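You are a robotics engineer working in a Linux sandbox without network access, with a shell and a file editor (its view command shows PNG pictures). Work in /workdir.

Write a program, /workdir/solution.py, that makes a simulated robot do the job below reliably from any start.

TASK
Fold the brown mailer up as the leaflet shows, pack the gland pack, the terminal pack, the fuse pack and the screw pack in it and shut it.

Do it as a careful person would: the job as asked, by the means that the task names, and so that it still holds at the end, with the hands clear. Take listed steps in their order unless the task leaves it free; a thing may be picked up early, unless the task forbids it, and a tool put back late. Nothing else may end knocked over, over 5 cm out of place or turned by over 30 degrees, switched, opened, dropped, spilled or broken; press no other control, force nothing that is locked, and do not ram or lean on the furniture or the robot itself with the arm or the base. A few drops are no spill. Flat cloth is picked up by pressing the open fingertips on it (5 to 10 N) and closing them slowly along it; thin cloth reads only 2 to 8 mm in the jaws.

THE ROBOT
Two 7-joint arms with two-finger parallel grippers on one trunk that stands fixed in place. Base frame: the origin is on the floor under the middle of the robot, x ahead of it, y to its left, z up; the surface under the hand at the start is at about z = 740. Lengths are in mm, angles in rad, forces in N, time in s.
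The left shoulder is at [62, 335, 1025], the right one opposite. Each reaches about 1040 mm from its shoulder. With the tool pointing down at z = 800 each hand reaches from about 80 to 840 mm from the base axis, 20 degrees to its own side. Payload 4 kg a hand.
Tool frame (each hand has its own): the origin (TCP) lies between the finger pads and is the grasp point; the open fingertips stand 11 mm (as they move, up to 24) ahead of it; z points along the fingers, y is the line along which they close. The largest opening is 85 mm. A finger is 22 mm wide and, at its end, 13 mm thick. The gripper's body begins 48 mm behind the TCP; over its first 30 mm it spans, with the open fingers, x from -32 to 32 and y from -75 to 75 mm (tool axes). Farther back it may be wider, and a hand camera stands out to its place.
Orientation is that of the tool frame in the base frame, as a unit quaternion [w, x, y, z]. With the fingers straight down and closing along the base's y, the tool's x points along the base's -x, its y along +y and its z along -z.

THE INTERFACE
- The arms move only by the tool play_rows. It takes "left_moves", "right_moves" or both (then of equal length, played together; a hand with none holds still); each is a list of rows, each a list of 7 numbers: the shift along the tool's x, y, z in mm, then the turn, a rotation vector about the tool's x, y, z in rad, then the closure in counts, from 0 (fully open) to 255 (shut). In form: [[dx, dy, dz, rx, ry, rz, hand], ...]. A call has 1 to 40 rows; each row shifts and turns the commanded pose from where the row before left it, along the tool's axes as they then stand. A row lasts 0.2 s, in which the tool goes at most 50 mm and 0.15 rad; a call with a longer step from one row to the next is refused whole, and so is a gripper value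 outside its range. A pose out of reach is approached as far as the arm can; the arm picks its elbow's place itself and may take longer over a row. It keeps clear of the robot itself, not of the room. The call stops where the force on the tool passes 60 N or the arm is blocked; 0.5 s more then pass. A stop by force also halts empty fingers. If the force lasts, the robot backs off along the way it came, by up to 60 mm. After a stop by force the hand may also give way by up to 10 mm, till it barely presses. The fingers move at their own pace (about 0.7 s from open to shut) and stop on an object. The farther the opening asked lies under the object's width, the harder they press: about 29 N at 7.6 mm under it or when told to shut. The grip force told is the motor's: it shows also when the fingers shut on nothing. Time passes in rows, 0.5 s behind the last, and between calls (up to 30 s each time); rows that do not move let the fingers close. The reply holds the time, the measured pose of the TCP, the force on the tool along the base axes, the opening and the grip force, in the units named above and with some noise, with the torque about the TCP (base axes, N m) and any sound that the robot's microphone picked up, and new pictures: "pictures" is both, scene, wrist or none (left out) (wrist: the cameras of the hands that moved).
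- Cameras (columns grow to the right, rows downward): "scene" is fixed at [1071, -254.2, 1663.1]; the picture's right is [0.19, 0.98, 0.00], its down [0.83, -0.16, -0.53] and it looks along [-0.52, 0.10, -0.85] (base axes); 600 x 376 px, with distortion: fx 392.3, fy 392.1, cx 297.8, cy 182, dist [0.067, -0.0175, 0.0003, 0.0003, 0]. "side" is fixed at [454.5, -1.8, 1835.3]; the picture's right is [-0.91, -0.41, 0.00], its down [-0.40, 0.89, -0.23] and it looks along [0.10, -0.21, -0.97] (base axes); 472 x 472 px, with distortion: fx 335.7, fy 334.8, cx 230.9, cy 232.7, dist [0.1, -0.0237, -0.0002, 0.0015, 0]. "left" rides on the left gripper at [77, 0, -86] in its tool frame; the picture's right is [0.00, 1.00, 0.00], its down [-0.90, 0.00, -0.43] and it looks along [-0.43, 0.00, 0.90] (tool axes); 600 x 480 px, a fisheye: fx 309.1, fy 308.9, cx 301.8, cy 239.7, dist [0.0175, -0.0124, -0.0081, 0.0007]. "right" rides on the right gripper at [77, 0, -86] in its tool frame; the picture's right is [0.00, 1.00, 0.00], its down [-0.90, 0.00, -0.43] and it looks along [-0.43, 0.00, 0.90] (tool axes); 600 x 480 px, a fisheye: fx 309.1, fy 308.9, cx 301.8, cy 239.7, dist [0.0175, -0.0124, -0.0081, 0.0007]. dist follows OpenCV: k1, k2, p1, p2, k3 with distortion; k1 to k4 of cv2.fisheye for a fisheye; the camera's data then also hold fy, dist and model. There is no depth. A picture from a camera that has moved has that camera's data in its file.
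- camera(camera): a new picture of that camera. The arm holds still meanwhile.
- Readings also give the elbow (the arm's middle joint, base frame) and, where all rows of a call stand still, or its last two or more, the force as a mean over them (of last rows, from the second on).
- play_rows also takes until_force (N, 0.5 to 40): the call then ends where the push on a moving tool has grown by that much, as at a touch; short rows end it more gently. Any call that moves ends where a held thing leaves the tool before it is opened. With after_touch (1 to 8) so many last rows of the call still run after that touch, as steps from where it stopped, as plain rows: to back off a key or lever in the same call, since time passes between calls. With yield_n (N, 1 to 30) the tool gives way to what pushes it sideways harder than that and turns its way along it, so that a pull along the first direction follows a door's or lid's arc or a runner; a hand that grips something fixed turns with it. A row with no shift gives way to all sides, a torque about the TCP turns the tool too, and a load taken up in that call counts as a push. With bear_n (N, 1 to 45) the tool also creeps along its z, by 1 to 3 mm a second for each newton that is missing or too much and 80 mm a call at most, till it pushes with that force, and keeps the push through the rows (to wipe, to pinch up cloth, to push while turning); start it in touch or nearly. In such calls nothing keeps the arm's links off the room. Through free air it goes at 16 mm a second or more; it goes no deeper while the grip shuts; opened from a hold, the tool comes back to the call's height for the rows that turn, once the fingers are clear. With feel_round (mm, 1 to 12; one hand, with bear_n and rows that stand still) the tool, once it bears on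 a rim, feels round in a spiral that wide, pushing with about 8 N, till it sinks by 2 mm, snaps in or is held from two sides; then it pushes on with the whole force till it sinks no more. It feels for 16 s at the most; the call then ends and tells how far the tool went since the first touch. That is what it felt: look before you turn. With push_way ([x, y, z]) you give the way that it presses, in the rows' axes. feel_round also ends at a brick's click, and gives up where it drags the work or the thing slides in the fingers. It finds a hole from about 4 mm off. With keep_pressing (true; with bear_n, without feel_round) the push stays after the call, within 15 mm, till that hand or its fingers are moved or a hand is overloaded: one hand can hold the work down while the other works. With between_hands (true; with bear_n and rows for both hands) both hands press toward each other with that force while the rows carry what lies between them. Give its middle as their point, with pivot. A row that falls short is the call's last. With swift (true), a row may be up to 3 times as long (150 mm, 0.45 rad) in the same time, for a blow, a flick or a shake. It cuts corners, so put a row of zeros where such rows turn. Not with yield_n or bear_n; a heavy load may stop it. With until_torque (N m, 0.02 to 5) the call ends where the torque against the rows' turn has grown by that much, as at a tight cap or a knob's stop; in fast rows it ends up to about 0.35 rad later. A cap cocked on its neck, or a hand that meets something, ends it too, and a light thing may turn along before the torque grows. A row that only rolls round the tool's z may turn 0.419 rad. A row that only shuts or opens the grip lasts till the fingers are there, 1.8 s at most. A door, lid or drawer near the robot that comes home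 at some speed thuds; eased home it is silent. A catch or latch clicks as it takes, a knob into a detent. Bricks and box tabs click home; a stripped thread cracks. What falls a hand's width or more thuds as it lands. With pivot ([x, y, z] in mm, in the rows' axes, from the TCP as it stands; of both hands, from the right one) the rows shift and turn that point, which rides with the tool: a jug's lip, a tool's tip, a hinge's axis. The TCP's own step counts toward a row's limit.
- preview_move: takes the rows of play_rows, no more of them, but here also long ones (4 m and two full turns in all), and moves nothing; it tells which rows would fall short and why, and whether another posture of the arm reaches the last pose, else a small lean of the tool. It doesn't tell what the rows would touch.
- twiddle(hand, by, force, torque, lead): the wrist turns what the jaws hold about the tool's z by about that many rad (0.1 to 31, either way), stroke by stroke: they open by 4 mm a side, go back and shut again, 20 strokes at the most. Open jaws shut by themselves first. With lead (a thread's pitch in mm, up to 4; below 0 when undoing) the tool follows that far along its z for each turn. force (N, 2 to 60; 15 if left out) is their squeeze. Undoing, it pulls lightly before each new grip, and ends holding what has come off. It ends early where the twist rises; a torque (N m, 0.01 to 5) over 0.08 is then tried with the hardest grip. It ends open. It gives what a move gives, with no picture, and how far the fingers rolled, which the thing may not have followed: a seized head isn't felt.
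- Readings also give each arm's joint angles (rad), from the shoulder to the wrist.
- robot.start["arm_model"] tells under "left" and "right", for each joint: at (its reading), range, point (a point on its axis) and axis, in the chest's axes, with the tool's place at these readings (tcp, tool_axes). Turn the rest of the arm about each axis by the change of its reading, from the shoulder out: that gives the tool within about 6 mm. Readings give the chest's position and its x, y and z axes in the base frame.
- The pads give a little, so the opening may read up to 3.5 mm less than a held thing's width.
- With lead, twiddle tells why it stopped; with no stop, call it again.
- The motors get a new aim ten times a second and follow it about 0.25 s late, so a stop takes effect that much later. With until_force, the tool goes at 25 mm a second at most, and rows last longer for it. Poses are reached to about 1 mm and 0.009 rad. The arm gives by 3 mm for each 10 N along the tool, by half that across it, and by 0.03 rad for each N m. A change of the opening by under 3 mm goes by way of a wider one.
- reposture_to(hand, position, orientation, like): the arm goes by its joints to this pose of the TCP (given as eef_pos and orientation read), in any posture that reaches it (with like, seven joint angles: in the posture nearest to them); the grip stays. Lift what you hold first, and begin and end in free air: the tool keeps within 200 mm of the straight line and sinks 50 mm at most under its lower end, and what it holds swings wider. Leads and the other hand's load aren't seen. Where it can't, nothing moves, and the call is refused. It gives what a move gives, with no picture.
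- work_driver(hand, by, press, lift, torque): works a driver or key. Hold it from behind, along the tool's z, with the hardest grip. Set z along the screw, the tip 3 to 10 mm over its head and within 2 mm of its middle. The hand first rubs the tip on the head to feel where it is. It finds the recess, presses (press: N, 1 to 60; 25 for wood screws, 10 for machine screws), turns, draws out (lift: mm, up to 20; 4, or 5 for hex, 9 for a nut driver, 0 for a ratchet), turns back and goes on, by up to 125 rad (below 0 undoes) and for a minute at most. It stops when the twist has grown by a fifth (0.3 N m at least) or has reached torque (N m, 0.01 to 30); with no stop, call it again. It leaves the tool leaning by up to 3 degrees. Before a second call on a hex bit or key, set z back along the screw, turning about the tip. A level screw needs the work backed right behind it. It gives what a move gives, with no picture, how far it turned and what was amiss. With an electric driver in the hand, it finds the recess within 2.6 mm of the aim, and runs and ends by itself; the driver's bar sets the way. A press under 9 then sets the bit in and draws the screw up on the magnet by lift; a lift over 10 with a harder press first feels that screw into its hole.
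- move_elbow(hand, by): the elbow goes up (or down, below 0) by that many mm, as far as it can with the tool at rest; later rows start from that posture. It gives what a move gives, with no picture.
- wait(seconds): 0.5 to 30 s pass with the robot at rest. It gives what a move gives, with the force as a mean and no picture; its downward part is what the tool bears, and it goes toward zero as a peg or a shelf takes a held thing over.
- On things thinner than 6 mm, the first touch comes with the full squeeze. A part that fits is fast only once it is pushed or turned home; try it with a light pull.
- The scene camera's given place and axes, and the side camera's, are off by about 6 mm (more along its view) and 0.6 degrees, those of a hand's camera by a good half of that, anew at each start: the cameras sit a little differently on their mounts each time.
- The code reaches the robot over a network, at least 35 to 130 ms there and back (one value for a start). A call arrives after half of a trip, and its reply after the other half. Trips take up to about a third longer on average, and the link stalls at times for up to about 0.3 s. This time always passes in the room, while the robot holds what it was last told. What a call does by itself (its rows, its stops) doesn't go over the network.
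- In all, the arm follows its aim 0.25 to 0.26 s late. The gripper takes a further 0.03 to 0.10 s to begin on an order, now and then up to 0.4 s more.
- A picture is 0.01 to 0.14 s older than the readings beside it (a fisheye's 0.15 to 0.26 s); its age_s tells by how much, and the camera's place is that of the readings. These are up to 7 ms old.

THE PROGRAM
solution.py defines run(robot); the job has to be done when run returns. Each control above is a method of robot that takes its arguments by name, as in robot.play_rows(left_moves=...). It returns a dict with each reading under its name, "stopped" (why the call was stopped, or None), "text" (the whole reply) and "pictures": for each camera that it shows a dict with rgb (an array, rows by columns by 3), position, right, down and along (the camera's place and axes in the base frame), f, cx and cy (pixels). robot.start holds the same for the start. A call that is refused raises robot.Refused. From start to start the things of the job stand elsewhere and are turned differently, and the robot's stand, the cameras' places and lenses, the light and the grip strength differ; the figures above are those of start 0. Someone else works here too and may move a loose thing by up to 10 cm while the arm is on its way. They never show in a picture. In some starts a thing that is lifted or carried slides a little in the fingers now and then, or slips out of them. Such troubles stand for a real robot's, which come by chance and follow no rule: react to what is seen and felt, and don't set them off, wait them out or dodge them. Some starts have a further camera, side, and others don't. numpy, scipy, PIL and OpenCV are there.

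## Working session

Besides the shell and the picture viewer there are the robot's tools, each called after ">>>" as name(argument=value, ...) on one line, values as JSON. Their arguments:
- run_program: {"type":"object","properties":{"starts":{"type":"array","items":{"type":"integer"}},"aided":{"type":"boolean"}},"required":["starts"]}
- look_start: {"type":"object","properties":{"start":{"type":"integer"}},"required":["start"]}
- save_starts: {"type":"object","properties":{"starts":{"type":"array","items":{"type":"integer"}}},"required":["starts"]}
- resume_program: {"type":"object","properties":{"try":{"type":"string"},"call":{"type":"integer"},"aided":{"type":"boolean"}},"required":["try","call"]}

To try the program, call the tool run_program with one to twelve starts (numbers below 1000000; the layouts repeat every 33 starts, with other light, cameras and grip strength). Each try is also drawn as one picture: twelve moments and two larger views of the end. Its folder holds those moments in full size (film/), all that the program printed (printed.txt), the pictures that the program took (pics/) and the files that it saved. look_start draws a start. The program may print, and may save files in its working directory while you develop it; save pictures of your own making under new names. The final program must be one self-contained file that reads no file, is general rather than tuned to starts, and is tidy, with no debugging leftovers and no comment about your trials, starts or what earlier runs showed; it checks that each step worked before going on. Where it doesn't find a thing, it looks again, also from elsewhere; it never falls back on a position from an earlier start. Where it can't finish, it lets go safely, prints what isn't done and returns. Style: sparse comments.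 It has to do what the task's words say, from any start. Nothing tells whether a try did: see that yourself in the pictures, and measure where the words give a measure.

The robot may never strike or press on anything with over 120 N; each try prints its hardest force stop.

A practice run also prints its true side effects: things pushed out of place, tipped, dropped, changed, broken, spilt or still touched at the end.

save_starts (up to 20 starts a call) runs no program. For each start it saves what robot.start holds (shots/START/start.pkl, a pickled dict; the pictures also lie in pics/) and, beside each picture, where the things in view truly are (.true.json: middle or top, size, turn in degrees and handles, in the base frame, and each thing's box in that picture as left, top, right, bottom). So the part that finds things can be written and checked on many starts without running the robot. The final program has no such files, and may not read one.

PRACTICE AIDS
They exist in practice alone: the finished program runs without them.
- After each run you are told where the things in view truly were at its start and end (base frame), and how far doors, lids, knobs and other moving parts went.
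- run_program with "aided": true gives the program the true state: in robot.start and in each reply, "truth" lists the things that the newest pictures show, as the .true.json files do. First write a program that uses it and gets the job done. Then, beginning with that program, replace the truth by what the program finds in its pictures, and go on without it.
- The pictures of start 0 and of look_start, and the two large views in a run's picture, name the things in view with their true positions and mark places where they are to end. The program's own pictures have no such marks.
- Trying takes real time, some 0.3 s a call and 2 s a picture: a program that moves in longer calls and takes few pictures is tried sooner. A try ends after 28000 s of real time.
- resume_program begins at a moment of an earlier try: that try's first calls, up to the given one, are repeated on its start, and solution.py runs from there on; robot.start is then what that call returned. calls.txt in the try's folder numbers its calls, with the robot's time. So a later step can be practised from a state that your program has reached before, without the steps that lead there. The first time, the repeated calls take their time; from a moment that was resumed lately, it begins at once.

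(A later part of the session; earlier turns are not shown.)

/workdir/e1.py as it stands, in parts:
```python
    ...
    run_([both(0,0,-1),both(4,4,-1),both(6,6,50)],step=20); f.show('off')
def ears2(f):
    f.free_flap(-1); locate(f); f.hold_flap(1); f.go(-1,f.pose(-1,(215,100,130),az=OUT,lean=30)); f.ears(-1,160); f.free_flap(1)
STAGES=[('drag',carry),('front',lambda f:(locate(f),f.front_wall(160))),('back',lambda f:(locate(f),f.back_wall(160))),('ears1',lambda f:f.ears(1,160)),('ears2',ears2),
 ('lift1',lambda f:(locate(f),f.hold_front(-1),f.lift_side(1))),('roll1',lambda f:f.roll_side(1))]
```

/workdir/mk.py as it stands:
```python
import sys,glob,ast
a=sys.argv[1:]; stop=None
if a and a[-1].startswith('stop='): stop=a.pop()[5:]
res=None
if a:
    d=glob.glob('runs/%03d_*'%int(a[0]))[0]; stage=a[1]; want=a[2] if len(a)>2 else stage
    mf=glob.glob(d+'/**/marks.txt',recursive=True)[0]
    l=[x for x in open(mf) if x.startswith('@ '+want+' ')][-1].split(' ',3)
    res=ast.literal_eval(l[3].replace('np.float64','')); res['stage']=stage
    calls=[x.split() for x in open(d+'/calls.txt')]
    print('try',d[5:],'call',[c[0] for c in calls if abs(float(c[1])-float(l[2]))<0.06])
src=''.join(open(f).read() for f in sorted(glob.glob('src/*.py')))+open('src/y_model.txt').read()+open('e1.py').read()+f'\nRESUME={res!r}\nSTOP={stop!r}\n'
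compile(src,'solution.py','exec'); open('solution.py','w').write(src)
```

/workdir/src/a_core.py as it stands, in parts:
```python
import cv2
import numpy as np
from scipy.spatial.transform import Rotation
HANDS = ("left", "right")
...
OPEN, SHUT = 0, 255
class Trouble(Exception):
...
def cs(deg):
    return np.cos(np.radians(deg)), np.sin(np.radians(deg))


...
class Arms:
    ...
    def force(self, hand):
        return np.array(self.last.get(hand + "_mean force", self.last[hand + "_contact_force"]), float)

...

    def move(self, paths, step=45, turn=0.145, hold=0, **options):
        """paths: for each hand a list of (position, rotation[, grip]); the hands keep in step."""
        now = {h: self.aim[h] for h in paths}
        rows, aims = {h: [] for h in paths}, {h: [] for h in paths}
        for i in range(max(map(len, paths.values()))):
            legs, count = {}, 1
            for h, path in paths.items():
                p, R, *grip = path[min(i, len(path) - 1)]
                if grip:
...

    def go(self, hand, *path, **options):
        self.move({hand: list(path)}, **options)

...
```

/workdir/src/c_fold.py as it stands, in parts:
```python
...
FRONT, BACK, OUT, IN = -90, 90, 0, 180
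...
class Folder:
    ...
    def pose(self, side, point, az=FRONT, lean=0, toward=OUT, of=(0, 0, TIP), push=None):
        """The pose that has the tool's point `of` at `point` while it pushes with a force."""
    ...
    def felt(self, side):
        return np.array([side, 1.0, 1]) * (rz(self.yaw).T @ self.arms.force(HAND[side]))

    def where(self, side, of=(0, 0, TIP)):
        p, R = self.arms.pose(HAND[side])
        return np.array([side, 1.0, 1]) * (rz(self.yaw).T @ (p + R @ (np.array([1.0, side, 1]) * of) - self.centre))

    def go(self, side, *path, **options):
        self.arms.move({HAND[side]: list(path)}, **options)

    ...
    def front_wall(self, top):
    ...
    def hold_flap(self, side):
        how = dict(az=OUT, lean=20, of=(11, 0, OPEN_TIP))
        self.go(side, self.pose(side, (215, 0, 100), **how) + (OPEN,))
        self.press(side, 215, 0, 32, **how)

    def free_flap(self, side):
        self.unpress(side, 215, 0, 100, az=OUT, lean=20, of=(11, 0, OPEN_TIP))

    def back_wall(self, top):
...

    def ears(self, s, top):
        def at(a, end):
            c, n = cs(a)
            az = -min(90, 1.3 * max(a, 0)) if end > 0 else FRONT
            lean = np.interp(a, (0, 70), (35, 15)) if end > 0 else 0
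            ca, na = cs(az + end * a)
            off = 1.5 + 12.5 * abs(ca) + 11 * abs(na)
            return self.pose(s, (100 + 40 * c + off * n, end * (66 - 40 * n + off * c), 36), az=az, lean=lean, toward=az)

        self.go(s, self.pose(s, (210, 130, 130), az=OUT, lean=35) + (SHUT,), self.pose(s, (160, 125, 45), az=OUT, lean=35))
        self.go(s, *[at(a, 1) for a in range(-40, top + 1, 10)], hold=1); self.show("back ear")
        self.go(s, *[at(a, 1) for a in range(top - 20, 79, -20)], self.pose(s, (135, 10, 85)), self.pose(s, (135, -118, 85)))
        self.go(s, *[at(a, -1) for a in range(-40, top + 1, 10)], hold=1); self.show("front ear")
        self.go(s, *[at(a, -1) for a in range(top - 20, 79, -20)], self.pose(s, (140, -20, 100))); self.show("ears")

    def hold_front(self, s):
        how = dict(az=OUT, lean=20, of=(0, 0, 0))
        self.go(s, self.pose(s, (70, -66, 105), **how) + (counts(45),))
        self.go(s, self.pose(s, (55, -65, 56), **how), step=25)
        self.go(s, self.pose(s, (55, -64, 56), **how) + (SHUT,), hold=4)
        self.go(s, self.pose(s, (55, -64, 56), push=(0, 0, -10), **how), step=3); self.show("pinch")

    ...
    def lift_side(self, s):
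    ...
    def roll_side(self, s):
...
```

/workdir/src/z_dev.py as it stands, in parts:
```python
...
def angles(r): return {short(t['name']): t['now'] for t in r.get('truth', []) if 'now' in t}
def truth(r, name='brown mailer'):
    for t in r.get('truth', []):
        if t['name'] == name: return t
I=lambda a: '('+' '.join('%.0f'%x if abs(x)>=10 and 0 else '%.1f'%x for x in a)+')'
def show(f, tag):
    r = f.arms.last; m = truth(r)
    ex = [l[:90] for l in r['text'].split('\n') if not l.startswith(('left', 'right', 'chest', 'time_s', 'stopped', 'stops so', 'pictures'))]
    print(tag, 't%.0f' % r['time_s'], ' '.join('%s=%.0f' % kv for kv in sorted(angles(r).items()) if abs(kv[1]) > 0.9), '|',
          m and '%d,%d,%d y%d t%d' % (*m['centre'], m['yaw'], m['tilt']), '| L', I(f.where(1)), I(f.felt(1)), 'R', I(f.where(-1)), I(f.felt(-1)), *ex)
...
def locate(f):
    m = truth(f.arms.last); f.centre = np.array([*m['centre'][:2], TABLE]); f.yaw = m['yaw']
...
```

View /workdir/runs/027_start13/film.png

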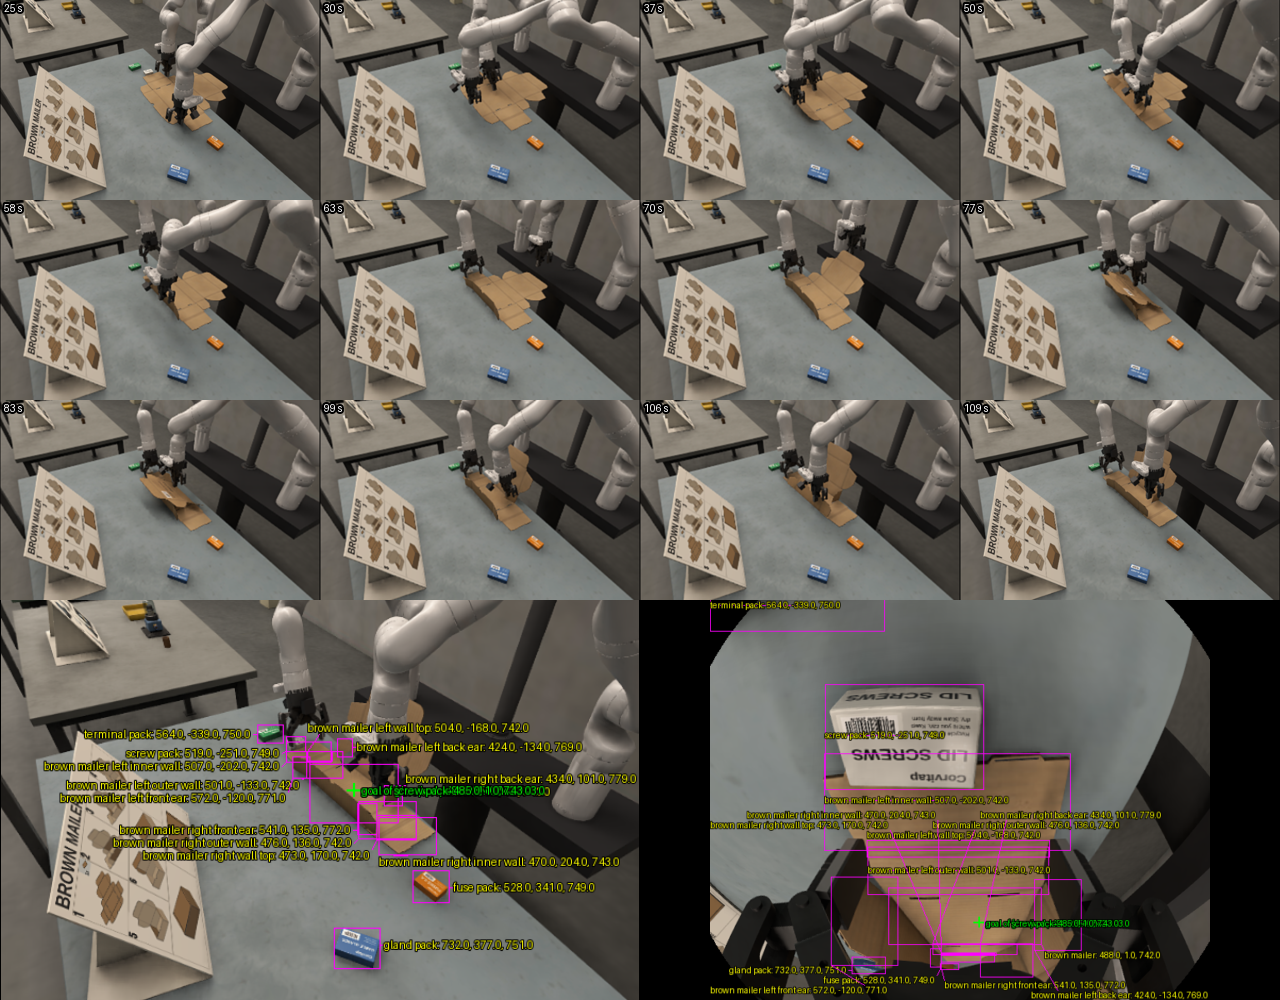

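```bash
cd /workdir; python3 mk.py 25 lift1
```

```text
try 025_start13 call ['54']
```

>>> resume_program(try="025_start13", call=54, aided=true)

```text
start 13: the program ran to its end; ended at 155 s after 5 calls; force stops 1, the hardest at 68 N; side effects: kit box front is still touched; kit box right inner is still touched; picture: runs/028_start13/film.png
truly, at the start (base frame, mm): brown mailer middle [675.0, 100.0, 741.0], turned 97.0 degrees; gland pack middle [732.0, 377.0, 751.0], turned -51.0 degrees; brown mailer inside top [671.0, 100.0, 743.0], turned 97.0 degrees; terminal pack middle [564.0, -339.0, 750.0], turned 5.0 degrees; fuse pack middle [528.0, 341.0, 749.0], turned -80.0 degrees; screw pack middle [600.0, -181.0, 749.0], turned -57.0 degrees; brown mailer right inner wall middle [650.0, 303.0, 741.0], turned to 0.0 degrees (shut 90.0, open 0.0); brown mailer right back ear middle [566.0, 216.0, 741.0], turned to 0.0 degrees (shut 90.0, open 0.0); brown mailer left lid wing middle [501.0, -38.0, 741.0], turned to 0.0 degrees (shut 90.0, open 0.0); brown mailer right wall top middle [654.0, 269.0, 741.0], turned to 0.0 degrees (shut 90.0, open 0.0); brown mailer right lid wing middle [471.0, 191.0, 741.0], turned to 0.0 degrees (shut 90.0, open 0.0); brown mailer left back ear middle [598.0, -39.0, 741.0], turned to 0.0 degrees (shut 90.0, open 0.0); brown mailer right outer wall middle [658.0, 234.0, 741.0], turned to 0.0 degrees (shut 90.0, open 0.0); brown mailer left inner wall middle [701.0, -102.0, 741.0], turned to 0.0 degrees (shut 90.0, open 0.0); brown mailer left wall top middle [697.0, -68.0, 741.0], turned to 0.0 degrees (shut 90.0, open 0.0); brown mailer left outer wall middle [692.0, -34.0, 741.0], turned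 to 0.0 degrees (shut 90.0, open 0.0)
truly, at the end (base frame, mm): brown mailer middle [454.0, 26.0, 742.0], turned 77.0 degrees; gland pack middle [732.0, 377.0, 751.0], turned -51.0 degrees; brown mailer inside top [450.0, 27.0, 743.0], turned 77.0 degrees; terminal pack middle [564.0, -339.0, 750.0], turned 5.0 degrees; fuse pack middle [528.0, 341.0, 749.0], turned -80.0 degrees; screw pack middle [519.0, -250.0, 749.0], turned -5.0 degrees; brown mailer right inner wall middle [500.0, 225.0, 742.0], turned to 0.4 degrees (shut 90.0, open 0.0); brown mailer right wall top middle [492.0, 191.0, 742.0], turned to 0.4 degrees (shut 90.0, open 0.0); brown mailer front wall middle [516.0, 11.0, 773.0], turned to 90.0 degrees (shut 90.0, open 0.0); brown mailer left front ear middle [488.0, -114.0, 772.0], turned to 0.5 degrees (shut 90.0, open 0.0); brown mailer right outer wall middle [484.0, 157.0, 742.0], turned to -1.1 degrees (shut 90.0, open 0.0); brown mailer left outer wall middle [424.0, -106.0, 742.0], turned to 0.8 degrees (shut 90.0, open 0.0); brown mailer right front ear middle [513.0, 122.0, 773.0], turned to 74.7 degrees (shut 90.0, open 0.0); brown mailer left back ear middle [383.0, -68.0, 779.0], turned to 76.5 degrees (shut 90.0, open 0.0); brown mailer right back ear middle [431.0, 140.0, 780.0], turned to 76.4 degrees (shut 90.0, open 0.0); brown mailer left wall top middle [416.0, -140.0, 742.0], turned to -0.5 degrees (shut 90.0, open 0.0)
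truly, parts that move: brown mailer right inner wall turns from 90 (shut) to 0 (open) degrees: 0 at the start, 0 to 0.5 on the way, 0.4 at the end; brown mailer right back ear turns from 90 (shut) to 0 (open) degrees: 0 at the start, -1.2 to 150.1 on the way, 76.4 at the end; brown mailer left lid wing turns from 90 (shut) to 0 (open) degrees: 0 at the start, -1 to 0 on the way, -1 at the end; brown mailer right wall top turns from 90 (shut) to 0 (open) degrees: 0 at the start, -0.4 to 0.4 on the way, 0.4 at the end; brown mailer right lid wing turns from 90 (shut) to 0 (open) degrees: 0 at the start, -1.2 to 0 on the way, -1.2 at the end; brown mailer left back ear turns from 90 (shut) to 0 (open) degrees: 0 at the start, -1.2 to 149.3 on the way, 76.5 at the end; brown mailer right outer wall turns from 90 (shut) to 0 (open) degrees: 0 at the start, -1.1 to 0.2 on the way, -1.1 at the end; brown mailer left inner wall turns from 90 (shut) to 0 (open) degrees: 0 at the start, 0 to 0.5 on the way, 0.5 at the end
-- lift1
pinch t154 F=90 lBE=77 rBE=76 rFE=75 | 454,18,742 y78 t0 | L (193.6 -5.5 14.0) (-0.1 0.5 0.5) R (46.7 -62.4 33.8) (-1.5 -0.5 8.1)
TROUBLE stopped in row 3 (left hand): the force on the tool passed its limit at 68 N (the readings are from after the stop); the commanded pose is now the measured one
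at t155 F=90 lBE=76 rBE=76 rFE=75 rOW=-1 | 454,26,742 y77 t0 | L (228.3 -6.9 3.0) (-0.4 0.8 4.3) R (39.8 -59.9 33.9) (-1.2 0.8 2.6)
[0.241, 0.737, 0.099, 1.808, -0.166, 0.607, -1.391] [0.384, 0.717, -0.037, 1.805, -0.592, 0.476, -1.689]
```

```bash
cd /workdir && cut -c1-210 runs/025_start13/printed.txt | head -30
```

```text
-- front
push t34  | 508,4,741 y90 t0 | L (28.3 -137.8 0.2) (0.5 -14.5 0.7) R (31.3 32.6 3.7) (7.4 3.0 42.6)
lift1 t37 F=27 | 507,5,741 y91 t0 | L (30.0 -129.8 28.7) (-0.2 -12.4 1.4) R (30.9 33.2 3.8) (7.0 3.7 42.2)
rel t38 F=7 | 507,5,741 y91 t0 | L (29.9 -141.4 1.4) (0.0 -0.2 -0.4) R (30.9 33.2 3.8) (8.3 4.0 43.0)
lift2 t42 F=52 | 507,5,741 y91 t0 | L (27.6 -113.1 42.2) (-1.5 -6.7 2.2) R (30.8 33.2 3.8) (5.9 4.4 42.8)
top t44 F=127 | 507,5,741 y91 t0 | L (74.8 -43.1 44.7) (-0.5 -2.7 2.4) R (30.7 33.1 3.8) (6.8 3.7 42.8)
away t55 F=75 | 507,5,741 y91 t0 | L (75.3 -122.6 91.3) (0.5 0.1 0.4) R (30.5 33.1 3.8) (6.0 3.7 43.1)
-- back
push t69 F=75 | 507,5,742 y91 t0 | L (-39.2 319.6 -16.5) (1.1 5.2 -0.3) R (200.2 0.7 -6.8) (0.6 3.3 32.3)
15 t70 F=75 L=9 T=2 | 508,5,742 y90 t0 | L (-38.5 311.1 44.6) (2.0 5.8 1.1) R (200.2 0.5 -6.8) (0.7 3.1 31.4)
top t78 B=135 F=75 L=4 T=1 | 508,5,741 y90 t0 | L (-40.6 30.9 46.4) (0.8 -5.2 10.3) R (200.2 0.5 -6.8) (0.1 2.9 31.4)
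dwell t94 B=135 F=75 L=4 T=1 lBE=-1 | 507,5,742 y91 t0 | L (-40.4 38.6 39.6) (0.5 -4.5 8.6) R (200.1 0.5 -6.8) (0.2 2.9 31.4)
away t98 B=78 F=75 lBE=-1 | 508,5,742 y90 t0 | L (212.2 172.8 218.9) (0.3 -0.2 0.6) R (200.1 0.4 -6.8) (0.7 3.3 33.0)
-- ears1
back ear t107 B=71 L=3 lBE=-1 rBE=149 rLW=-1 | 508,5,742 y90 t0 | L (68.9 37.9 37.0) (-0.1 -0.1 0.3) R (200.1 0.6 -6.8) (0.1 2.2 30.3)
front ear t115 F=70 lBE=-1 rBE=76 rFE=150 rWT=1 | 504,5,742 y91 t0 | L (67.2 -35.4 36.9) (0.7 -0.7 0.0) R (200.3 1.0 -6.9) (1.0 3.5 30.5)
ears t117 lBE=-1 rBE=76 rFE=77 rLW=-1 rWT=1 | 504,5,742 y91 t0 | L (138.9 -18.5 101.4) (0.2 -0.4 0.1) R (200.3 1.0 -6.9) (0.8 2.9 32.1)
-- ears2
back ear t133 B=71 L=3 lBE=148 rBE=76 rFE=77 | 505,5,742 y91 t0 | L (200.0 0.5 -6.5) (0.9 3.5 28.7) R (67.6 37.6 36.5) (0.1 -1.2 0.0)
front ear t140 F=71 lBE=76 lFE=148 rBE=76 rFE=77 | 504,5,742 y91 t0 | L (199.9 0.6 -6.5) (0.3 2.5 28.6) R (68.0 -34.9 35.2) (0.0 -0.4 0.7)
ears t142 lBE=76 lFE=76 rBE=76 rFE=77 | 504,5,742 y91 t0 | L (199.9 0.6 -6.5) (0.9 2.1 28.4) R (140.0 -18.4 100.5) (0.5 -0.5 0.4)
-- lift1
pinch t152 F=90 lBE=76 lFE=76 rBE=76 rFE=77 rLW=-1 | 503,4,742 y91 t0 | L (200.7 -0.5 91.9) (0.9 -0.5 -0.2) R (46.5 -63.2 33.5) (2.1 0.5 11.2)
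push t156 F=90 lBE=76 lFE=76 rBE=76 rFE=77 | 503,3,742 y91 t0 | L (243.4 1.3 0.0) (1.2 -0.8 0.6) R (46.9 -63.4 33.0) (0.5 -0.4 10.5)
lift1 t158 F=90 lBE=76 lFE=76 rBE=76 rFE=77 | 503,3,742 y91 t0 | L (237.1 0.1 40.3) (-0.4 0.5 -0.2) R (47.5 -63.4 32.9) (-0.9 -0.9 9.9)
rel t160 B=70 F=90 lBE=76 lFE=76 rFE=77 | 503,3,742 y91 t0 | L (249.6 0.9 0.7) (0.4 -0.7 -0.2) R (47.2 -63.4 32.7) (1.7 -0.7 9.5)
lift2 t164 F=90 lBE=76 lFE=76 rBE=76 rFE=77 rLW=-1 | 503,3,742 y91 t0 | L (169.9 1.4 111.7) (0.3 -0.0 0.0) R (47.1 -63.4 32.5) (-2.6 -1.4 8.5)
rel t166 B=70 F=90 lBE=76 lFE=76 rFE=77 | 503,3,742 y91 t0 | L (270.2 1.5 77.8) (0.1 -0.4 0.4) R (47.1 -63.4 32.4) (0.3 -0.4 8.6)
-- roll1
up t172 F=90 lBE=76 lFE=76 rBE=76 rFE=77 rLW=-1 | 503,3,742 y91 t0 | L (147.1 0.6 114.6) (-0.4 0.0 0.7) R (47.0 -63.3 32.3) (0.3 -0.9 10.0)
```

```bash
cd /workdir && cat > geo.py <<'E'
import numpy as np, cv2
from scipy.spatial.transform import Rotation as Ro
def mir(P): return [(-u,v) for u,v in P]
PAN={'base':(None,None,None,[(-103.2,-64),(103.2,-64),(103.2,64),(-103.2,64)]),
 'F':('base',(0,-64),(0,-1),[(-100,-64),(100,-64),(100,-127),(-100,-127)]),
 'B':('base',(0,64),(0,1),[(-100,64),(100,64),(100,126.8),(-100,126.8)]),
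 'L':('B',(0,126.8),(0,1),[(-94,126.8),(94,126.8),(94,251.5),(-94,251.5)]),
 'T':('L',(0,251.5),(0,1),[(-89,251.5),(89,251.5),(89,288),(83,302),(69,308.5),(-69,308.5),(-83,302),(-89,288)])}
ear=[(100,66.5),(158,66.5),(159,109),(133,123),(100,125)]
for s,c in((1,'r'),(-1,'l')):
    m=lambda P:[(s*u,v) for u,v in P]
    PAN[c+'FE']=('F',(s*100,0),(s,0),m([(u,-v) for u,v in ear]))
    PAN[c+'BE']=('B',(s*100,0),(s,0),m(ear))
    PAN[c+'LW']=('L',(s*92,0),(s,0),m([(92,129),(110,133),(120,140),(130,152),(140,169),(147,185),(147,227),(92,245)]))
    PAN[c+'OW']=('base',(s*103.2,0),(s,0),m([(103.2,-65),(166.3,-65),(166.3,65),(103.2,65)]))
    PAN[c+'WT']=(c+'OW',(s*166.3,0),(s,0),m([(166.3,-62),(173.2,-62),(173.2,62),(166.3,62)]))
    PAN[c+'IW']=(c+'WT',(s*173.2,0),(s,0),m([(173.2,-61),(233,-58.5),(233,58.5),(173.2,61)]))
def frames(ang):
    T={}
    for n,(par,p,d,_) in PAN.items():
        if par is None: T[n]=(np.eye(3),np.zeros(3)); continue
        ax=np.cross([*d,0],[0,0,1.]); R=Ro.from_rotvec(ax*np.radians(ang.get(n,0))).as_matrix(); q=np.array([*p,1.5])
        Rp,tp=T[par]; T[n]=(Rp@R,Rp@(q-R@q)+tp)
    return T
def box(x,y0,y1,z0,z1,st=3):
    g=np.meshgrid(*[np.linspace(a,b,max(2,int((b-a)/st)+1)) for a,b in((-x,x),(y0,y1),(z0,z1))]); P=np.stack([a.ravel() for a in g],1)
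    k=(abs(P[:,0])==x)|(P[:,1]==y0)|(P[:,1]==y1)|(P[:,2]==z0)|(P[:,2]==z1); return P[k]
def tip(w): return 24-13*(w/85)**2.3
def gripper(w=0):
    t=tip(w); h=w/2; G={}
    def both(P): return np.vstack([P,P*[1,-1,1]])
    G['tip']=both(np.vstack([box(11,h,h+6.3,t-4,t,2),box(11,h,h+12.5,t-14,t-4,2)]))
    G['finger']=both(box(11,h,h+12.5,t-40,t-14))
    G['knuckle']=both(box(14,h*.8+5,h+30-w*.1,t-56,t-42))
    G['link']=both(box(20,15,78,-48,-33,5))
    G['body']=box(32,-75,75,-78,-48,8)
    a=np.radians(np.arange(0,360,10)); G['wrist']=np.vstack([np.c_[45*np.cos(a),45*np.sin(a),np.full(36,z)] for z in range(-300,-80,10)])
    G['cam']=box(14,-14,14,-110,-72,5)+[77,0,0]
    return G
def pdist(P,poly):
    poly=np.array(poly,float); a=poly; b=np.roll(poly,-1,0); d=b-a
    t=np.clip(((P[:,None,:2]-a)*d).sum(2)/(d*d).sum(1),0,1); e=np.linalg.norm(P[:,None,:2]-a-t[...,None]*d,axis=2).min(1)
    cr=d[:,0]*(P[:,None,1]-a[:,1])-d[:,1]*(P[:,None,0]-a[:,0]); ins=(cr>=0).all(1)|(cr<=0).all(1)
    return np.hypot(np.where(ins,0,e),P[:,2]-1.5)-1.5
def clear(p,R,w,ang,lim=6):
    """p,R in mailer frame"""
    T=frames(ang); out=[]
    for g,P in gripper(w).items():
        W=P@R.T+p
        if W[:,2].min()<lim: out.append((W[:,2].min(),g,'table',W[W[:,2].argmin()]))
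        for n,(Rn,tn) in T.items():
            d=pdist((W-tn)@Rn,PAN[n][3]); i=d.argmin()
            if d[i]<lim: out.append((d[i],g,n,W[i]))
    return ' '.join('%s-%s %.0f(z%.0f)'%(g,n,d,q[2]) for d,g,n,q in sorted(out,key=lambda x:x[0]))
class FakeArms:
    def give(s,*a): return np.zeros(3)
def folder():
    ns={}; exec(open('src/a_core.py').read()+open('src/c_fold.py').read(),ns)
    f=ns['Folder'](FakeArms()); f.centre=np.zeros(3); f.yaw=0; return f,ns
E
cat > t3.py <<'E'
from geo import *
f,ns=folder(); globals().update({k:ns[k] for k in 'cs FRONT OUT BACK'.split()})
def at(a,end,s=1):
    c,n=cs(a)
    tilt=16*np.array([n,end*c])
    az=FRONT
    if end>0:
        az=np.interp(a,(0,80),(OUT,FRONT)); tilt=tilt+[np.interp(a,(20,120),(30,0)),np.interp(a,(20,70,150),(0,-12,0))]
    ca,na=cs(az+end*a)
    off=1.5+10.5*abs(ca)+10.5*abs(na)
    return f.pose(s,(100+44*c+off*n,end*(64-44*n+off*c),16),az=az,lean=np.hypot(*tilt),toward=np.degrees(np.arctan2(tilt[1],tilt[0])))
for end,nm in((1,'rBE'),(-1,'rFE')):
    for a in range(-20,161,20):
        ang=dict(F=86,B=86,rFE=-12,rBE=80); ang[nm]=a
        print(nm,a,clear(*at(a,end),0,ang))
E
python3 t3.py
```

```text
rBE -20 tip-rBE -1(z20) finger-rBE -1(z28) body-rLW 0(z103)
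rBE 0 tip-rBE -1(z25) finger-rBE -0(z27)
rBE 20 tip-rBE -1(z20) finger-rBE 3(z29) tip-rOW 5(z8)
rBE 40 tip-rBE -1(z22) finger-rBE 4(z30)
rBE 60 tip-rBE -0(z23) finger-rBE 4(z31)
rBE 80 tip-rBE 0(z24) finger-rBE 5(z33)
rBE 100 tip-rBE 1(z26) finger-rBE 5(z35)
rBE 120 tip-rBE 1(z25) finger-rBE 4(z35)
rBE 140 tip-rBE 1(z25) finger-rBE 5(z34)
rBE 160 tip-rBE 2(z24) finger-rBE 5(z33)
rFE -20 tip-rFE -1(z24) finger-rFE 1(z33)
rFE 0 tip-rFE -1(z19) finger-rFE 2(z32) knuckle-rFE 4(z60)
rFE 20 tip-rFE -1(z24) knuckle-rFE -0(z63) finger-rFE 1(z33)
rFE 40 tip-rFE -1(z24) knuckle-rFE -0(z63) finger-rFE 1(z34)
rFE 60 tip-rFE -1(z24) knuckle-rFE -0(z63) finger-rFE 1(z34)
rFE 80 tip-rFE -1(z24) knuckle-rFE -0(z63) finger-rFE 2(z33)
rFE 100 tip-rFE -0(z24) knuckle-rFE 2(z63) finger-rFE 3(z33)
rFE 120 tip-rFE 1(z24) finger-rFE 4(z34)
rFE 140 tip-rFE 1(z24) finger-rFE 5(z34)
rFE 160 tip-rFE 2(z24) finger-rFE 5(z33)
```

```bash
cd /workdir && python3 - <<'E'
s=open('src/a_core.py').read()
a=s.index("    def move(self"); b=s.index("    def go(self, hand")
s=s[:a]+'''    def move(self, paths, step=45, turn=0.145, hold=0, carrying=False, **options):
        """paths: for each hand a list of (position, rotation[, grip]); the hands keep in step."""
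        now = {h: (*self.aim[h], self.grip[h]) for h in paths}
        plan = []
        for i in range(max(map(len, paths.values()))):
            legs, count = {}, 1
            for h, path in paths.items():
                p, R, *grip = path[min(i, len(path) - 1)]
                shift, spin = p - now[h][0], Rotation.from_matrix(now[h][1].T @ R).as_rotvec()
                legs[h] = shift, spin, int(grip[0]) if grip else now[h][2]
                count = max(count, np.linalg.norm(shift) / step, np.linalg.norm(spin) / turn)
            count = int(np.ceil(count))
            for _ in range(count):
                now = {h: (now[h][0] + shift / count, now[h][1] @ Rotation.from_rotvec(spin / count).as_matrix(), grip)
                       for h, (shift, spin, grip) in legs.items()}
                plan.append(now)
        plan += [now] * hold
        while plan:
            part, plan = plan[:40], plan[40:]
            self.last = self.robot.play_rows(**{h + "_moves": self.rows(h, part) for h in paths}, **options)
            stopped, meant = self.last["stopped"], dict(self.aim)
            done = min(len(part), int(re.search(r"row (\\d+)|$", stopped).group(1) or 1)) if stopped else len(part)
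            for h, (p, R, grip) in part[done - 1].items():
                self.aim[h], self.grip[h] = (p, R), grip
            if stopped:
                self.aim = {h: self.pose(h) for h in HANDS}
                if carrying or "left the tool" not in stopped:
                    raise Trouble(stopped)
                rest = part[done - 1:] + plan
                return self.move({h: [row[h] for row in rest] if h in paths else [meant[h]] for h in HANDS}, 49, 0.149, **options)
            for h in paths:
                (p, R), (want_p, want_R), load = self.pose(h), self.aim[h], np.linalg.norm(self.force(h))
                miss, twist = np.linalg.norm(p - want_p), np.degrees(Rotation.from_matrix(R.T @ want_R).magnitude())
                if miss > 8 + 0.9 * load or twist > 4 + 0.3 * load:
                    self.aim.update({h: self.pose(h) for h in paths})
                    raise Trouble(f"the {h} hand fell short by {miss:.0f} mm and {twist:.0f} degrees")

    def rows(self, hand, plan):
        rows, (p, R) = [], self.aim[hand]
        for next_p, next_R, grip in (row[hand] for row in plan):
            rows.append([*map(float, R.T @ (next_p - p)), *map(float, Rotation.from_matrix(R.T @ next_R).as_rotvec()), grip])
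            p, R = next_p, next_R
        return rows

'''+s[b:]
s=s.replace("import cv2\n","import re\n\nimport cv2\n")
open('src/a_core.py','w').write(s)
s=open('src/c_fold.py').read()
a=s.index("    def ears(self"); b=s.index("    def hold_front")
s=s[:a]+'''    def at_ear(self, s, end, a, z=13):
        """The fingertip low on an ear's outer face, with the hand leaned away from it."""
        c, n = cs(a)
        az, tilt = FRONT, 24 * np.array([n, end * c])
        if end > 0:
            az = np.interp(a, (0, 80), (OUT, FRONT))
            tilt = tilt * 0.7 + [np.interp(a, (20, 120), (33, 0)), np.interp(a, (20, 70, 150), (0, -12, 0))]
        else:
            tilt[1] = min(tilt[1], 6)
        off = 1.5 + 10 * np.abs(cs(az + end * a)).sum()
        point = 100 + 45 * c + off * n, end * (64.5 - 45 * n + off * c), z
        return self.pose(s, point, az=az, lean=np.hypot(*tilt), toward=np.degrees(np.arctan2(tilt[1], tilt[0])))

    def ears(self, s, top):
        self.go(s, self.pose(s, (215, 130, 130), az=OUT, lean=35) + (SHUT,), self.pose(s, (170, 120, 40), az=OUT, lean=35))
        self.go(s, *[self.at_ear(s, 1, a) for a in range(-30, top + 1, 10)], hold=1); self.show("back ear")
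        self.go(s, *[self.at_ear(s, 1, a) for a in range(top - 20, 59, -20)], self.pose(s, (165, 0, 80), lean=15), self.at_ear(s, -1, -40, 80))
        self.go(s, *[self.at_ear(s, -1, a) for a in range(-40, top + 1, 10)], hold=1); self.show("front ear")
        self.go(s, *[self.at_ear(s, -1, a) for a in range(top - 20, 59, -20)], self.pose(s, (170, -20, 80), lean=15)); self.show("ears")

'''+s[b:]
open('src/c_fold.py','w').write(s)
E
cat > t3.py <<'E'
from geo import *
f,ns=folder(); globals().update({k:ns[k] for k in 'cs FRONT OUT BACK'.split()})
for end,nm in((1,'rBE'),(-1,'rFE')):
    for a in range(-30,161,19):
        ang=dict(F=86,B=86,rFE=-12,rBE=80); ang[nm]=max(a,-15)
        print(nm,a,clear(*f.at_ear(1,end,a),0,ang,4))
E
python3 t3.py
python3 - <<'E'
e=open('/workdir/e1.py').read()
a=e.index("def ears2"); 
e=e[:a]+'''def ears2(f):
    f.free_flap(-1); locate(f); f.hold_flap(1); f.go(-1,f.pose(-1,(215,100,130),az=OUT,lean=30)); f.ears(-1,160)
STAGES=[('drag',carry),('front',lambda f:(locate(f),f.front_wall(160))),('back',lambda f:(locate(f),f.back_wall(160))),('ears1',lambda f:(locate(f),f.ears(1,160))),('ears2',ears2),
 ('lift1',lambda f:(locate(f),f.lift_side(-1))),('roll1',lambda f:f.roll_side(-1))]
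'''
open('/workdir/e1.py','w').write(e)
E
python3 mk.py 27 ears1
```

```text
rBE -30 body-rLW -1(z102)
rBE -11 tip-rBE -1(z18) finger-rBE -1(z24)
rBE 8 tip-rBE -1(z17) finger-rBE 2(z26)
rBE 27 tip-rBE -1(z18) tip-rOW 2(z5)
rBE 46 tip-rBE -0(z19) tip-rOW 3(z6)
rBE 65 tip-rBE 0(z20)
rBE 84 tip-rBE 0(z21)
rBE 103 tip-rBE 1(z23)
rBE 122 tip-rBE 0(z22) finger-rBE 4(z32)
rBE 141 tip-rBE 0(z22) finger-rBE 4(z31)
rBE 160 tip-rBE 1(z21)
rFE -30 
rFE -11 tip-rFE 0(z18) finger-rFE 4(z31)
rFE 8 tip-rFE -0(z18) finger-rFE 4(z31)
rFE 27 tip-rFE 0(z23) knuckle-rFE 3(z62) finger-rFE 4(z32)
rFE 46 tip-rFE -0(z23) knuckle-rFE 2(z64) finger-rFE 4(z33)
rFE 65 tip-rFE -0(z23) knuckle-rFE 4(z63) finger-rFE 4(z32)
rFE 84 tip-rFE 0(z22) knuckle-rFE 2(z63)
rFE 103 tip-rFE 0(z23)
rFE 122 tip-rFE 0(z22)
rFE 141 tip-rFE -0(z21) finger-rFE 3(z31)
rFE 160 tip-rFE -0(z20) finger-rFE 2(z30)
try 027_start13 call ['38']
```

```bash
cd /workdir && sed -i 's/np.interp(a, (20, 120), (33, 0))/np.interp(a, (-30, 20, 120), (48, 33, 0))/; s/def at_ear(self, s, end, a, z=13)/def at_ear(self, s, end, a, z=14)/' src/c_fold.py && python3 t3.py | head -3; python3 mk.py 27 ears1
```

```text
rBE -30 
rBE -11 tip-rBE -1(z17) finger-rBE -1(z23)
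rBE 8 tip-rBE -1(z17) finger-rBE 2(z26)
try 027_start13 call ['38']
```

>>> resume_program(try="027_start13", call=38, aided=true)

```text
start 13: the program ran to its end; ended at 178 s after 37 calls; force stops 0; side effects: kit box right inner is still touched; picture: runs/029_start13/film.png
truly, at the start (base frame, mm): brown mailer middle [675.0, 100.0, 741.0], turned 97.0 degrees; gland pack middle [732.0, 377.0, 751.0], turned -51.0 degrees; brown mailer inside top [671.0, 100.0, 743.0], turned 97.0 degrees; terminal pack middle [564.0, -339.0, 750.0], turned 5.0 degrees; fuse pack middle [528.0, 341.0, 749.0], turned -80.0 degrees; screw pack middle [600.0, -181.0, 749.0], turned -57.0 degrees; brown mailer right inner wall middle [650.0, 303.0, 741.0], turned to 0.0 degrees (shut 90.0, open 0.0); brown mailer right back ear middle [566.0, 216.0, 741.0], turned to 0.0 degrees (shut 90.0, open 0.0); brown mailer left lid wing middle [501.0, -38.0, 741.0], turned to 0.0 degrees (shut 90.0, open 0.0); brown mailer right wall top middle [654.0, 269.0, 741.0], turned to 0.0 degrees (shut 90.0, open 0.0); brown mailer right lid wing middle [471.0, 191.0, 741.0], turned to 0.0 degrees (shut 90.0, open 0.0); brown mailer left back ear middle [598.0, -39.0, 741.0], turned to 0.0 degrees (shut 90.0, open 0.0); brown mailer right outer wall middle [658.0, 234.0, 741.0], turned to 0.0 degrees (shut 90.0, open 0.0); brown mailer left inner wall middle [701.0, -102.0, 741.0], turned to 0.0 degrees (shut 90.0, open 0.0); brown mailer left wall top middle [697.0, -68.0, 741.0], turned to 0.0 degrees (shut 90.0, open 0.0); brown mailer left outer wall middle [692.0, -34.0, 741.0], turned to 0.0 degrees (shut 90.0, open 0.0)
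truly, at the end (base frame, mm): brown mailer middle [503.0, 3.0, 742.0], turned 91.0 degrees; gland pack middle [732.0, 377.0, 751.0], turned -51.0 degrees; brown mailer inside top [499.0, 3.0, 743.0], turned 91.0 degrees; terminal pack middle [564.0, -339.0, 750.0], turned 5.0 degrees; fuse pack middle [528.0, 341.0, 749.0], turned -80.0 degrees; screw pack middle [525.0, -250.0, 749.0], turned -4.0 degrees; brown mailer right inner wall middle [498.0, 207.0, 741.0], turned to 0.3 degrees (shut 90.0, open 0.0); brown mailer right wall top middle [499.0, 173.0, 741.0], turned to -0.3 degrees (shut 90.0, open 0.0); brown mailer right outer wall middle [500.0, 138.0, 741.0], turned to -0.0 degrees (shut 90.0, open 0.0); brown mailer left front ear middle [547.0, -101.0, 776.0], turned to 79.2 degrees (shut 90.0, open 0.0); brown mailer left back ear middle [457.0, -108.0, 779.0], turned to 70.7 degrees (shut 90.0, open 0.0); brown mailer left lid wing middle [400.0, -116.0, 861.0], turned to 0.0 degrees (shut 90.0, open 0.0); brown mailer right back ear middle [451.0, 110.0, 779.0], turned to 71.8 degrees (shut 90.0, open 0.0); brown mailer right front ear middle [541.0, 105.0, 776.0], turned to 86.7 degrees (shut 90.0, open 0.0); brown mailer left outer wall middle [507.0, -132.0, 742.0], turned to 0.0 degrees (shut 90.0, open 0.0); brown mailer left wall top middle [508.0, -167.0, 742.0], turned to -0.3 degrees (shut 90.0, open 0.0)
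truly, parts that move: brown mailer right inner wall turns from 90 (shut) to 0 (open) degrees: 0 at the start, 0 to 1.1 on the way, 0.3 at the end; brown mailer right back ear turns from 90 (shut) to 0 (open) degrees: 0 at the start, -27.8 to 154.6 on the way, 71.8 at the end; brown mailer left lid wing turns from 90 (shut) to 0 (open) degrees: 0 at the start, 0 to 0 on the way, 0 at the end; brown mailer right wall top turns from 90 (shut) to 0 (open) degrees: 0 at the start, -0.3 to 1.1 on the way, -0.3 at the end; brown mailer right lid wing turns from 90 (shut) to 0 (open) degrees: 0 at the start, 0 to 0 on the way, 0 at the end; brown mailer left back ear turns from 90 (shut) to 0 (open) degrees: 0 at the start, -27.8 to 157.2 on the way, 70.7 at the end; brown mailer right outer wall turns from 90 (shut) to 0 (open) degrees: 0 at the start, -0.1 to 0.3 on the way, -0 at the end; brown mailer left inner wall turns from 90 (shut) to 0 (open) degrees: 0 at the start, 0 to 0.5 on the way, 0.3 at the end

back ear t129 B=73 F=80 lBE=157 rBE=72 rFE=87 | 503,3,742 y92 t0 | L (200.4 -0.4 -6.6) (1.5 1.9 28.1) R (62.5 37.0 13.3) (-0.7 -1.5 0.5)
front ear t139 F=83 lBE=71 lFE=159 rBE=72 rFE=87 | 503,3,742 y91 t0 | L (200.4 -0.4 -6.6) (2.2 2.7 27.9) R (63.6 -35.1 12.9) (-0.2 0.5 -0.2)
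ears t141 lBE=71 lFE=81 rBE=72 rFE=87 | 503,3,742 y91 t0 | L (200.4 -0.4 -6.6) (2.0 1.3 26.1) R (170.9 -17.3 80.6) (0.2 -0.2 0.0)
-- lift1
push 136.2 t147 lBE=71 lFE=81 rBE=72 rFE=87 | 503,3,742 y91 t0 | L (200.4 3.2 -6.6) (2.2 1.1 26.8) R (250.4 -4.8 17.4) (15.3 2.8 37.3)
lift1 t150 lBE=71 lFE=81 rBE=72 rFE=87 | 503,3,742 y91 t0 | L (200.4 3.1 -6.7) (1.2 2.2 28.4) R (240.1 -0.0 38.9) (0.9 -0.8 -0.7)
rel t151 lBE=71 lFE=81 rBE=72 rFE=87 | 503,3,742 y91 t0 | L (200.4 3.2 -6.6) (1.0 1.9 26.2) R (248.8 -0.4 17.6) (0.9 11.8 41.0)
lift2 t155 lBE=71 lFE=81 rBE=72 rFE=87 | 503,3,742 y91 t0 | L (200.4 3.1 -6.7) (1.8 2.3 27.6) R (170.2 0.6 115.9) (-0.7 -0.1 0.3)
rel t156 lBE=71 rBE=72 rFE=87 | 503,3,742 y91 t0 | L (200.4 3.1 -6.7) (1.2 2.7 27.8) R (269.6 1.3 74.4) (0.5 0.8 0.2)
-- roll1
up t163 lBE=71 lFE=81 rBE=72 rFE=87 | 503,3,742 y91 t0 | L (200.3 3.1 -6.7) (2.0 3.1 28.2) R (148.9 0.1 114.1) (-0.5 -0.2 -0.4)
45 t164 L=2 lBE=71 lFE=81 rBE=72 rFE=87 | 503,3,742 y91 t0 | L (200.3 3.1 -6.7) (1.7 2.2 28.0) R (95.8 -0.2 101.4) (0.3 -0.2 -0.3)
90 t166 lBE=71 lFE=81 rBE=72 rFE=87 | 503,3,742 y91 t0 | L (200.3 3.1 -6.7) (1.5 2.4 28.5) R (85.9 1.3 69.4) (1.0 0.5 -1.1)
down t167 lBE=71 lFE=81 rBE=72 rFE=87 | 503,3,742 y91 t0 | L (200.3 3.1 -6.7) (1.9 2.6 27.8) R (87.5 0.2 53.5) (0.2 0.3 -0.7)
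down t168 F=81 lBE=71 lFE=81 rBE=72 rFE=87 | 503,3,742 y91 t0 | L (200.3 3.1 -6.7) (1.8 1.5 26.7) R (87.4 0.5 36.4) (0.2 -0.8 0.6)
w30 30.3 t169 F=82 lBE=71 lFE=82 rBE=72 rFE=87 | 503,3,742 y91 t0 | L (200.3 3.1 -6.7) (1.9 1.6 28.3) R (91.4 0.8 35.8) (0.5 0.8 0.9)
w20 20.1 t170 F=81 lBE=71 lFE=82 rBE=72 rFE=87 | 503,3,742 y91 t0 | L (200.3 3.1 -6.7) (2.0 1.4 28.1) R (96.4 0.4 37.1) (-0.2 1.2 0.3)
w14 14.2 t171 lBE=71 lFE=81 rBE=72 rFE=87 | 503,3,742 y91 t0 | L (200.3 3.1 -6.7) (1.3 2.8 27.4) R (99.2 0.4 37.6) (0.6 -0.6 0.1)
shut 0.2 t173 lBE=71 lFE=81 rBE=72 rFE=87 | 503,3,742 y91 t0 | L (200.3 3.1 -6.7) (1.4 2.3 28.1) R (99.2 0.7 37.9) (-0.1 -0.2 -0.2)
seat 0.2 t174 lBE=71 lFE=81 rBE=72 rFE=87 | 503,3,742 y91 t0 | L (200.3 3.1 -6.7) (1.5 2.4 27.7) R (99.5 1.0 31.3) (-0.3 -0.1 -0.4)
off t178 lBE=71 lFE=79 rBE=72 rFE=87 | 503,3,742 y91 t0 | L (200.3 3.1 -6.7) (0.7 2.6 27.9) R (102.0 -0.9 97.9) (-0.5 -0.0 -0.1)
```

```bash
cd /workdir && cut -c1-210 runs/029_start13/printed.txt | head -7
```

```text
-- ears1
back ear t98 B=76 F=85 lBE=-10 lFE=-12 rBE=155 | 509,5,742 y90 t0 | L (63.0 35.9 13.9) (-0.4 -0.4 0.4) R (199.3 5.5 -6.9) (0.7 2.8 31.9)
front ear t108 F=81 lBE=-8 lFE=-12 rBE=72 rFE=168 rWT=1 | 503,3,742 y92 t0 | L (62.4 -34.9 13.7) (-0.3 1.0 0.2) R (200.4 5.9 -6.9) (3.8 2.9 32.3)
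ears t110 lBE=-8 lFE=-12 rBE=72 rFE=87 rIW=1 rWT=1 | 503,3,742 y92 t0 | L (170.4 -18.8 79.7) (-0.1 -0.6 -0.3) R (200.4 5.9 -6.9) (2.6 3.6 31.2)
-- ears2
back ear t129 B=73 F=80 lBE=157 rBE=72 rFE=87 | 503,3,742 y92 t0 | L (200.4 -0.4 -6.6) (1.5 1.9 28.1) R (62.5 37.0 13.3) (-0.7 -1.5 0.5)
front ear t139 F=83 lBE=71 lFE=159 rBE=72 rFE=87 | 503,3,742 y91 t0 | L (200.4 -0.4 -6.6) (2.2 2.7 27.9) R (63.6 -35.1 12.9) (-0.2 0.5 -0.2)
```

```bash
cd /workdir && cp e1.py e_main.py && cat > e1.py <<'E'
def test(f):
    s=1; locate(f)
    f.go(s, f.pose(s,(200,0,130),lean=20)+(SHUT,), f.at_ear(s,-1,-40,80), f.at_ear(s,-1,-40), f.at_ear(s,-1,-20))
    for a in (-12,-8,-4,0,4,8,12,16,24,32,45):
        f.go(s,f.at_ear(s,-1,a),hold=1); r=f.arms.last
        print(a,{k:v for k,v in angles(r).items() if k in('F','rFE','rOW','rWT')},truth(r)['centre'],I(f.where(1)),I(f.felt(1)))
    p=f.arms.robot.camera(camera='left')
STAGES=[('ears1',test)]
E
python3 mk.py 27 ears1
```

```text
try 027_start13 call ['38']
```

>>> resume_program(try="027_start13", call=38, aided=true)

```text
start 13: the program ran to its end; ended at 103 s after 13 calls; force stops 0; side effects: kit box right front ear is still touched; kit box left inner is still touched; picture: runs/030_start13/film.png
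truly, at the start (base frame, mm): brown mailer middle [675.0, 100.0, 741.0], turned 97.0 degrees; gland pack middle [732.0, 377.0, 751.0], turned -51.0 degrees; brown mailer inside top [671.0, 100.0, 743.0], turned 97.0 degrees; terminal pack middle [564.0, -339.0, 750.0], turned 5.0 degrees; fuse pack middle [528.0, 341.0, 749.0], turned -80.0 degrees; screw pack middle [600.0, -181.0, 749.0], turned -57.0 degrees; brown mailer right inner wall middle [650.0, 303.0, 741.0], turned to 0.0 degrees (shut 90.0, open 0.0); brown mailer right back ear middle [566.0, 216.0, 741.0], turned to 0.0 degrees (shut 90.0, open 0.0); brown mailer left lid wing middle [501.0, -38.0, 741.0], turned to 0.0 degrees (shut 90.0, open 0.0); brown mailer right wall top middle [654.0, 269.0, 741.0], turned to 0.0 degrees (shut 90.0, open 0.0); brown mailer right lid wing middle [471.0, 191.0, 741.0], turned to 0.0 degrees (shut 90.0, open 0.0); brown mailer left back ear middle [598.0, -39.0, 741.0], turned to 0.0 degrees (shut 90.0, open 0.0); brown mailer right outer wall middle [658.0, 234.0, 741.0], turned to 0.0 degrees (shut 90.0, open 0.0); brown mailer left inner wall middle [701.0, -102.0, 741.0], turned to 0.0 degrees (shut 90.0, open 0.0); brown mailer left wall top middle [697.0, -68.0, 741.0], turned to 0.0 degrees (shut 90.0, open 0.0); brown mailer left outer wall middle [692.0, -34.0, 741.0], turned to 0.0 degrees (shut 90.0, open 0.0)
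truly, at the end (base frame, mm): brown mailer middle [510.0, 4.0, 742.0], turned 90.0 degrees; gland pack middle [732.0, 377.0, 751.0], turned -51.0 degrees; brown mailer inside top [506.0, 4.0, 743.0], turned 90.0 degrees; terminal pack middle [564.0, -339.0, 750.0], turned 5.0 degrees; fuse pack middle [528.0, 341.0, 749.0], turned -80.0 degrees; screw pack middle [519.0, -250.0, 749.0], turned -5.0 degrees; brown mailer left inner wall middle [509.0, -200.0, 741.0], turned to 0.4 degrees (shut 90.0, open 0.0); brown mailer right front ear middle [556.0, 125.0, 773.0], turned to 44.4 degrees (shut 90.0, open 0.0); brown mailer left wall top middle [509.0, -165.0, 741.0], turned to -0.4 degrees (shut 90.0, open 0.0); brown mailer right outer wall middle [510.0, 139.0, 742.0], turned to 0.0 degrees (shut 90.0, open 0.0); brown mailer right wall top middle [510.0, 174.0, 742.0], turned to 0.2 degrees (shut 90.0, open 0.0); brown mailer left outer wall middle [510.0, -131.0, 742.0], turned to -0.0 degrees (shut 90.0, open 0.0); brown mailer right inner wall middle [511.0, 209.0, 742.0], turned to -0.0 degrees (shut 90.0, open 0.0); brown mailer left back ear middle [438.0, -123.0, 771.0], turned to -10.3 degrees (shut 90.0, open 0.0); brown mailer left front ear middle [581.0, -124.0, 771.0], turned to -12.1 degrees (shut 90.0, open 0.0); brown mailer right back ear middle [438.0, 133.0, 771.0], turned to -10.3 degrees (shut 90.0, open 0.0)
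truly, parts that move: brown mailer right inner wall turns from 90 (shut) to 0 (open) degrees: 0 at the start, 0 to 0 on the way, -0 at the end; brown mailer right back ear turns from 90 (shut) to 0 (open) degrees: 0 at the start, -10.3 to 0 on the way, -10.3 at the end; brown mailer left lid wing turns from 90 (shut) to 0 (open) degrees: 0 at the start, 0 to 0 on the way, 0 at the end; brown mailer right wall top turns from 90 (shut) to 0 (open) degrees: 0 at the start, 0 to 0.2 on the way, 0.2 at the end; brown mailer right lid wing turns from 90 (shut) to 0 (open) degrees: 0 at the start, 0 to 0 on the way, 0 at the end; brown mailer left back ear turns from 90 (shut) to 0 (open) degrees: 0 at the start, -10.3 to 0 on the way, -10.3 at the end; brown mailer right outer wall turns from 90 (shut) to 0 (open) degrees: 0 at the start, 0 to 0 on the way, 0 at the end; brown mailer left inner wall turns from 90 (shut) to 0 (open) degrees: 0 at the start, 0 to 0.4 on the way, 0.4 at the end
-- ears1
-12 {'rFE': -10.2, 'rOW': 0.0, 'rWT': 0.2, 'F': 85.2} [511.0, 4.0, 742.0] (141.3 -86.9 14.5) (-0.4 0.2 0.0)
-8 {'rFE': -5.7, 'rOW': 0.0, 'rWT': 0.2, 'F': 85.2} [511.0, 4.0, 742.0] (142.8 -82.8 15.2) (-0.2 0.5 -0.2)
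-4 {'rFE': -0.8, 'rOW': -0.0, 'rWT': 0.2, 'F': 85.2} [511.0, 4.0, 742.0] (144.2 -78.5 14.9) (-0.4 -0.6 -0.2)
0 {'rFE': 4.0, 'rOW': -0.0, 'rWT': 0.2, 'F': 85.2} [511.0, 4.0, 742.0] (145.1 -74.9 15.4) (-0.6 -0.9 0.5)
4 {'rFE': 6.3, 'rOW': -0.0, 'rWT': 0.2, 'F': 85.2} [511.0, 4.0, 742.0] (146.2 -73.1 14.5) (-0.4 -0.9 -1.0)
8 {'rFE': 9.8, 'rOW': -0.0, 'rWT': 0.2, 'F': 85.2} [511.0, 4.0, 742.0] (146.9 -70.5 15.3) (-0.2 -0.7 -0.4)
12 {'rFE': 13.0, 'rOW': -0.0, 'rWT': 0.2, 'F': 85.2} [511.0, 4.0, 742.0] (147.4 -68.3 15.3) (0.8 -1.2 0.5)
16 {'rFE': 16.3, 'rOW': -0.0, 'rWT': 0.2} [511.0, 4.0, 742.0] (147.4 -65.6 14.9) (-1.1 -1.6 -0.5)
24 {'rFE': 22.4, 'rOW': 0.0, 'rWT': 0.2} [510.0, 4.0, 742.0] (147.5 -60.1 14.9) (1.0 -0.5 -0.8)
32 {'rFE': 30.3, 'rOW': 0.0, 'rWT': 0.2} [510.0, 4.0, 742.0] (146.1 -54.0 15.2) (1.0 -1.3 -0.2)
45 {'rFE': 44.4, 'rOW': 0.0, 'rWT': 0.2} [510.0, 4.0, 742.0] (142.5 -43.1 15.1) (0.9 -0.7 0.4)
```

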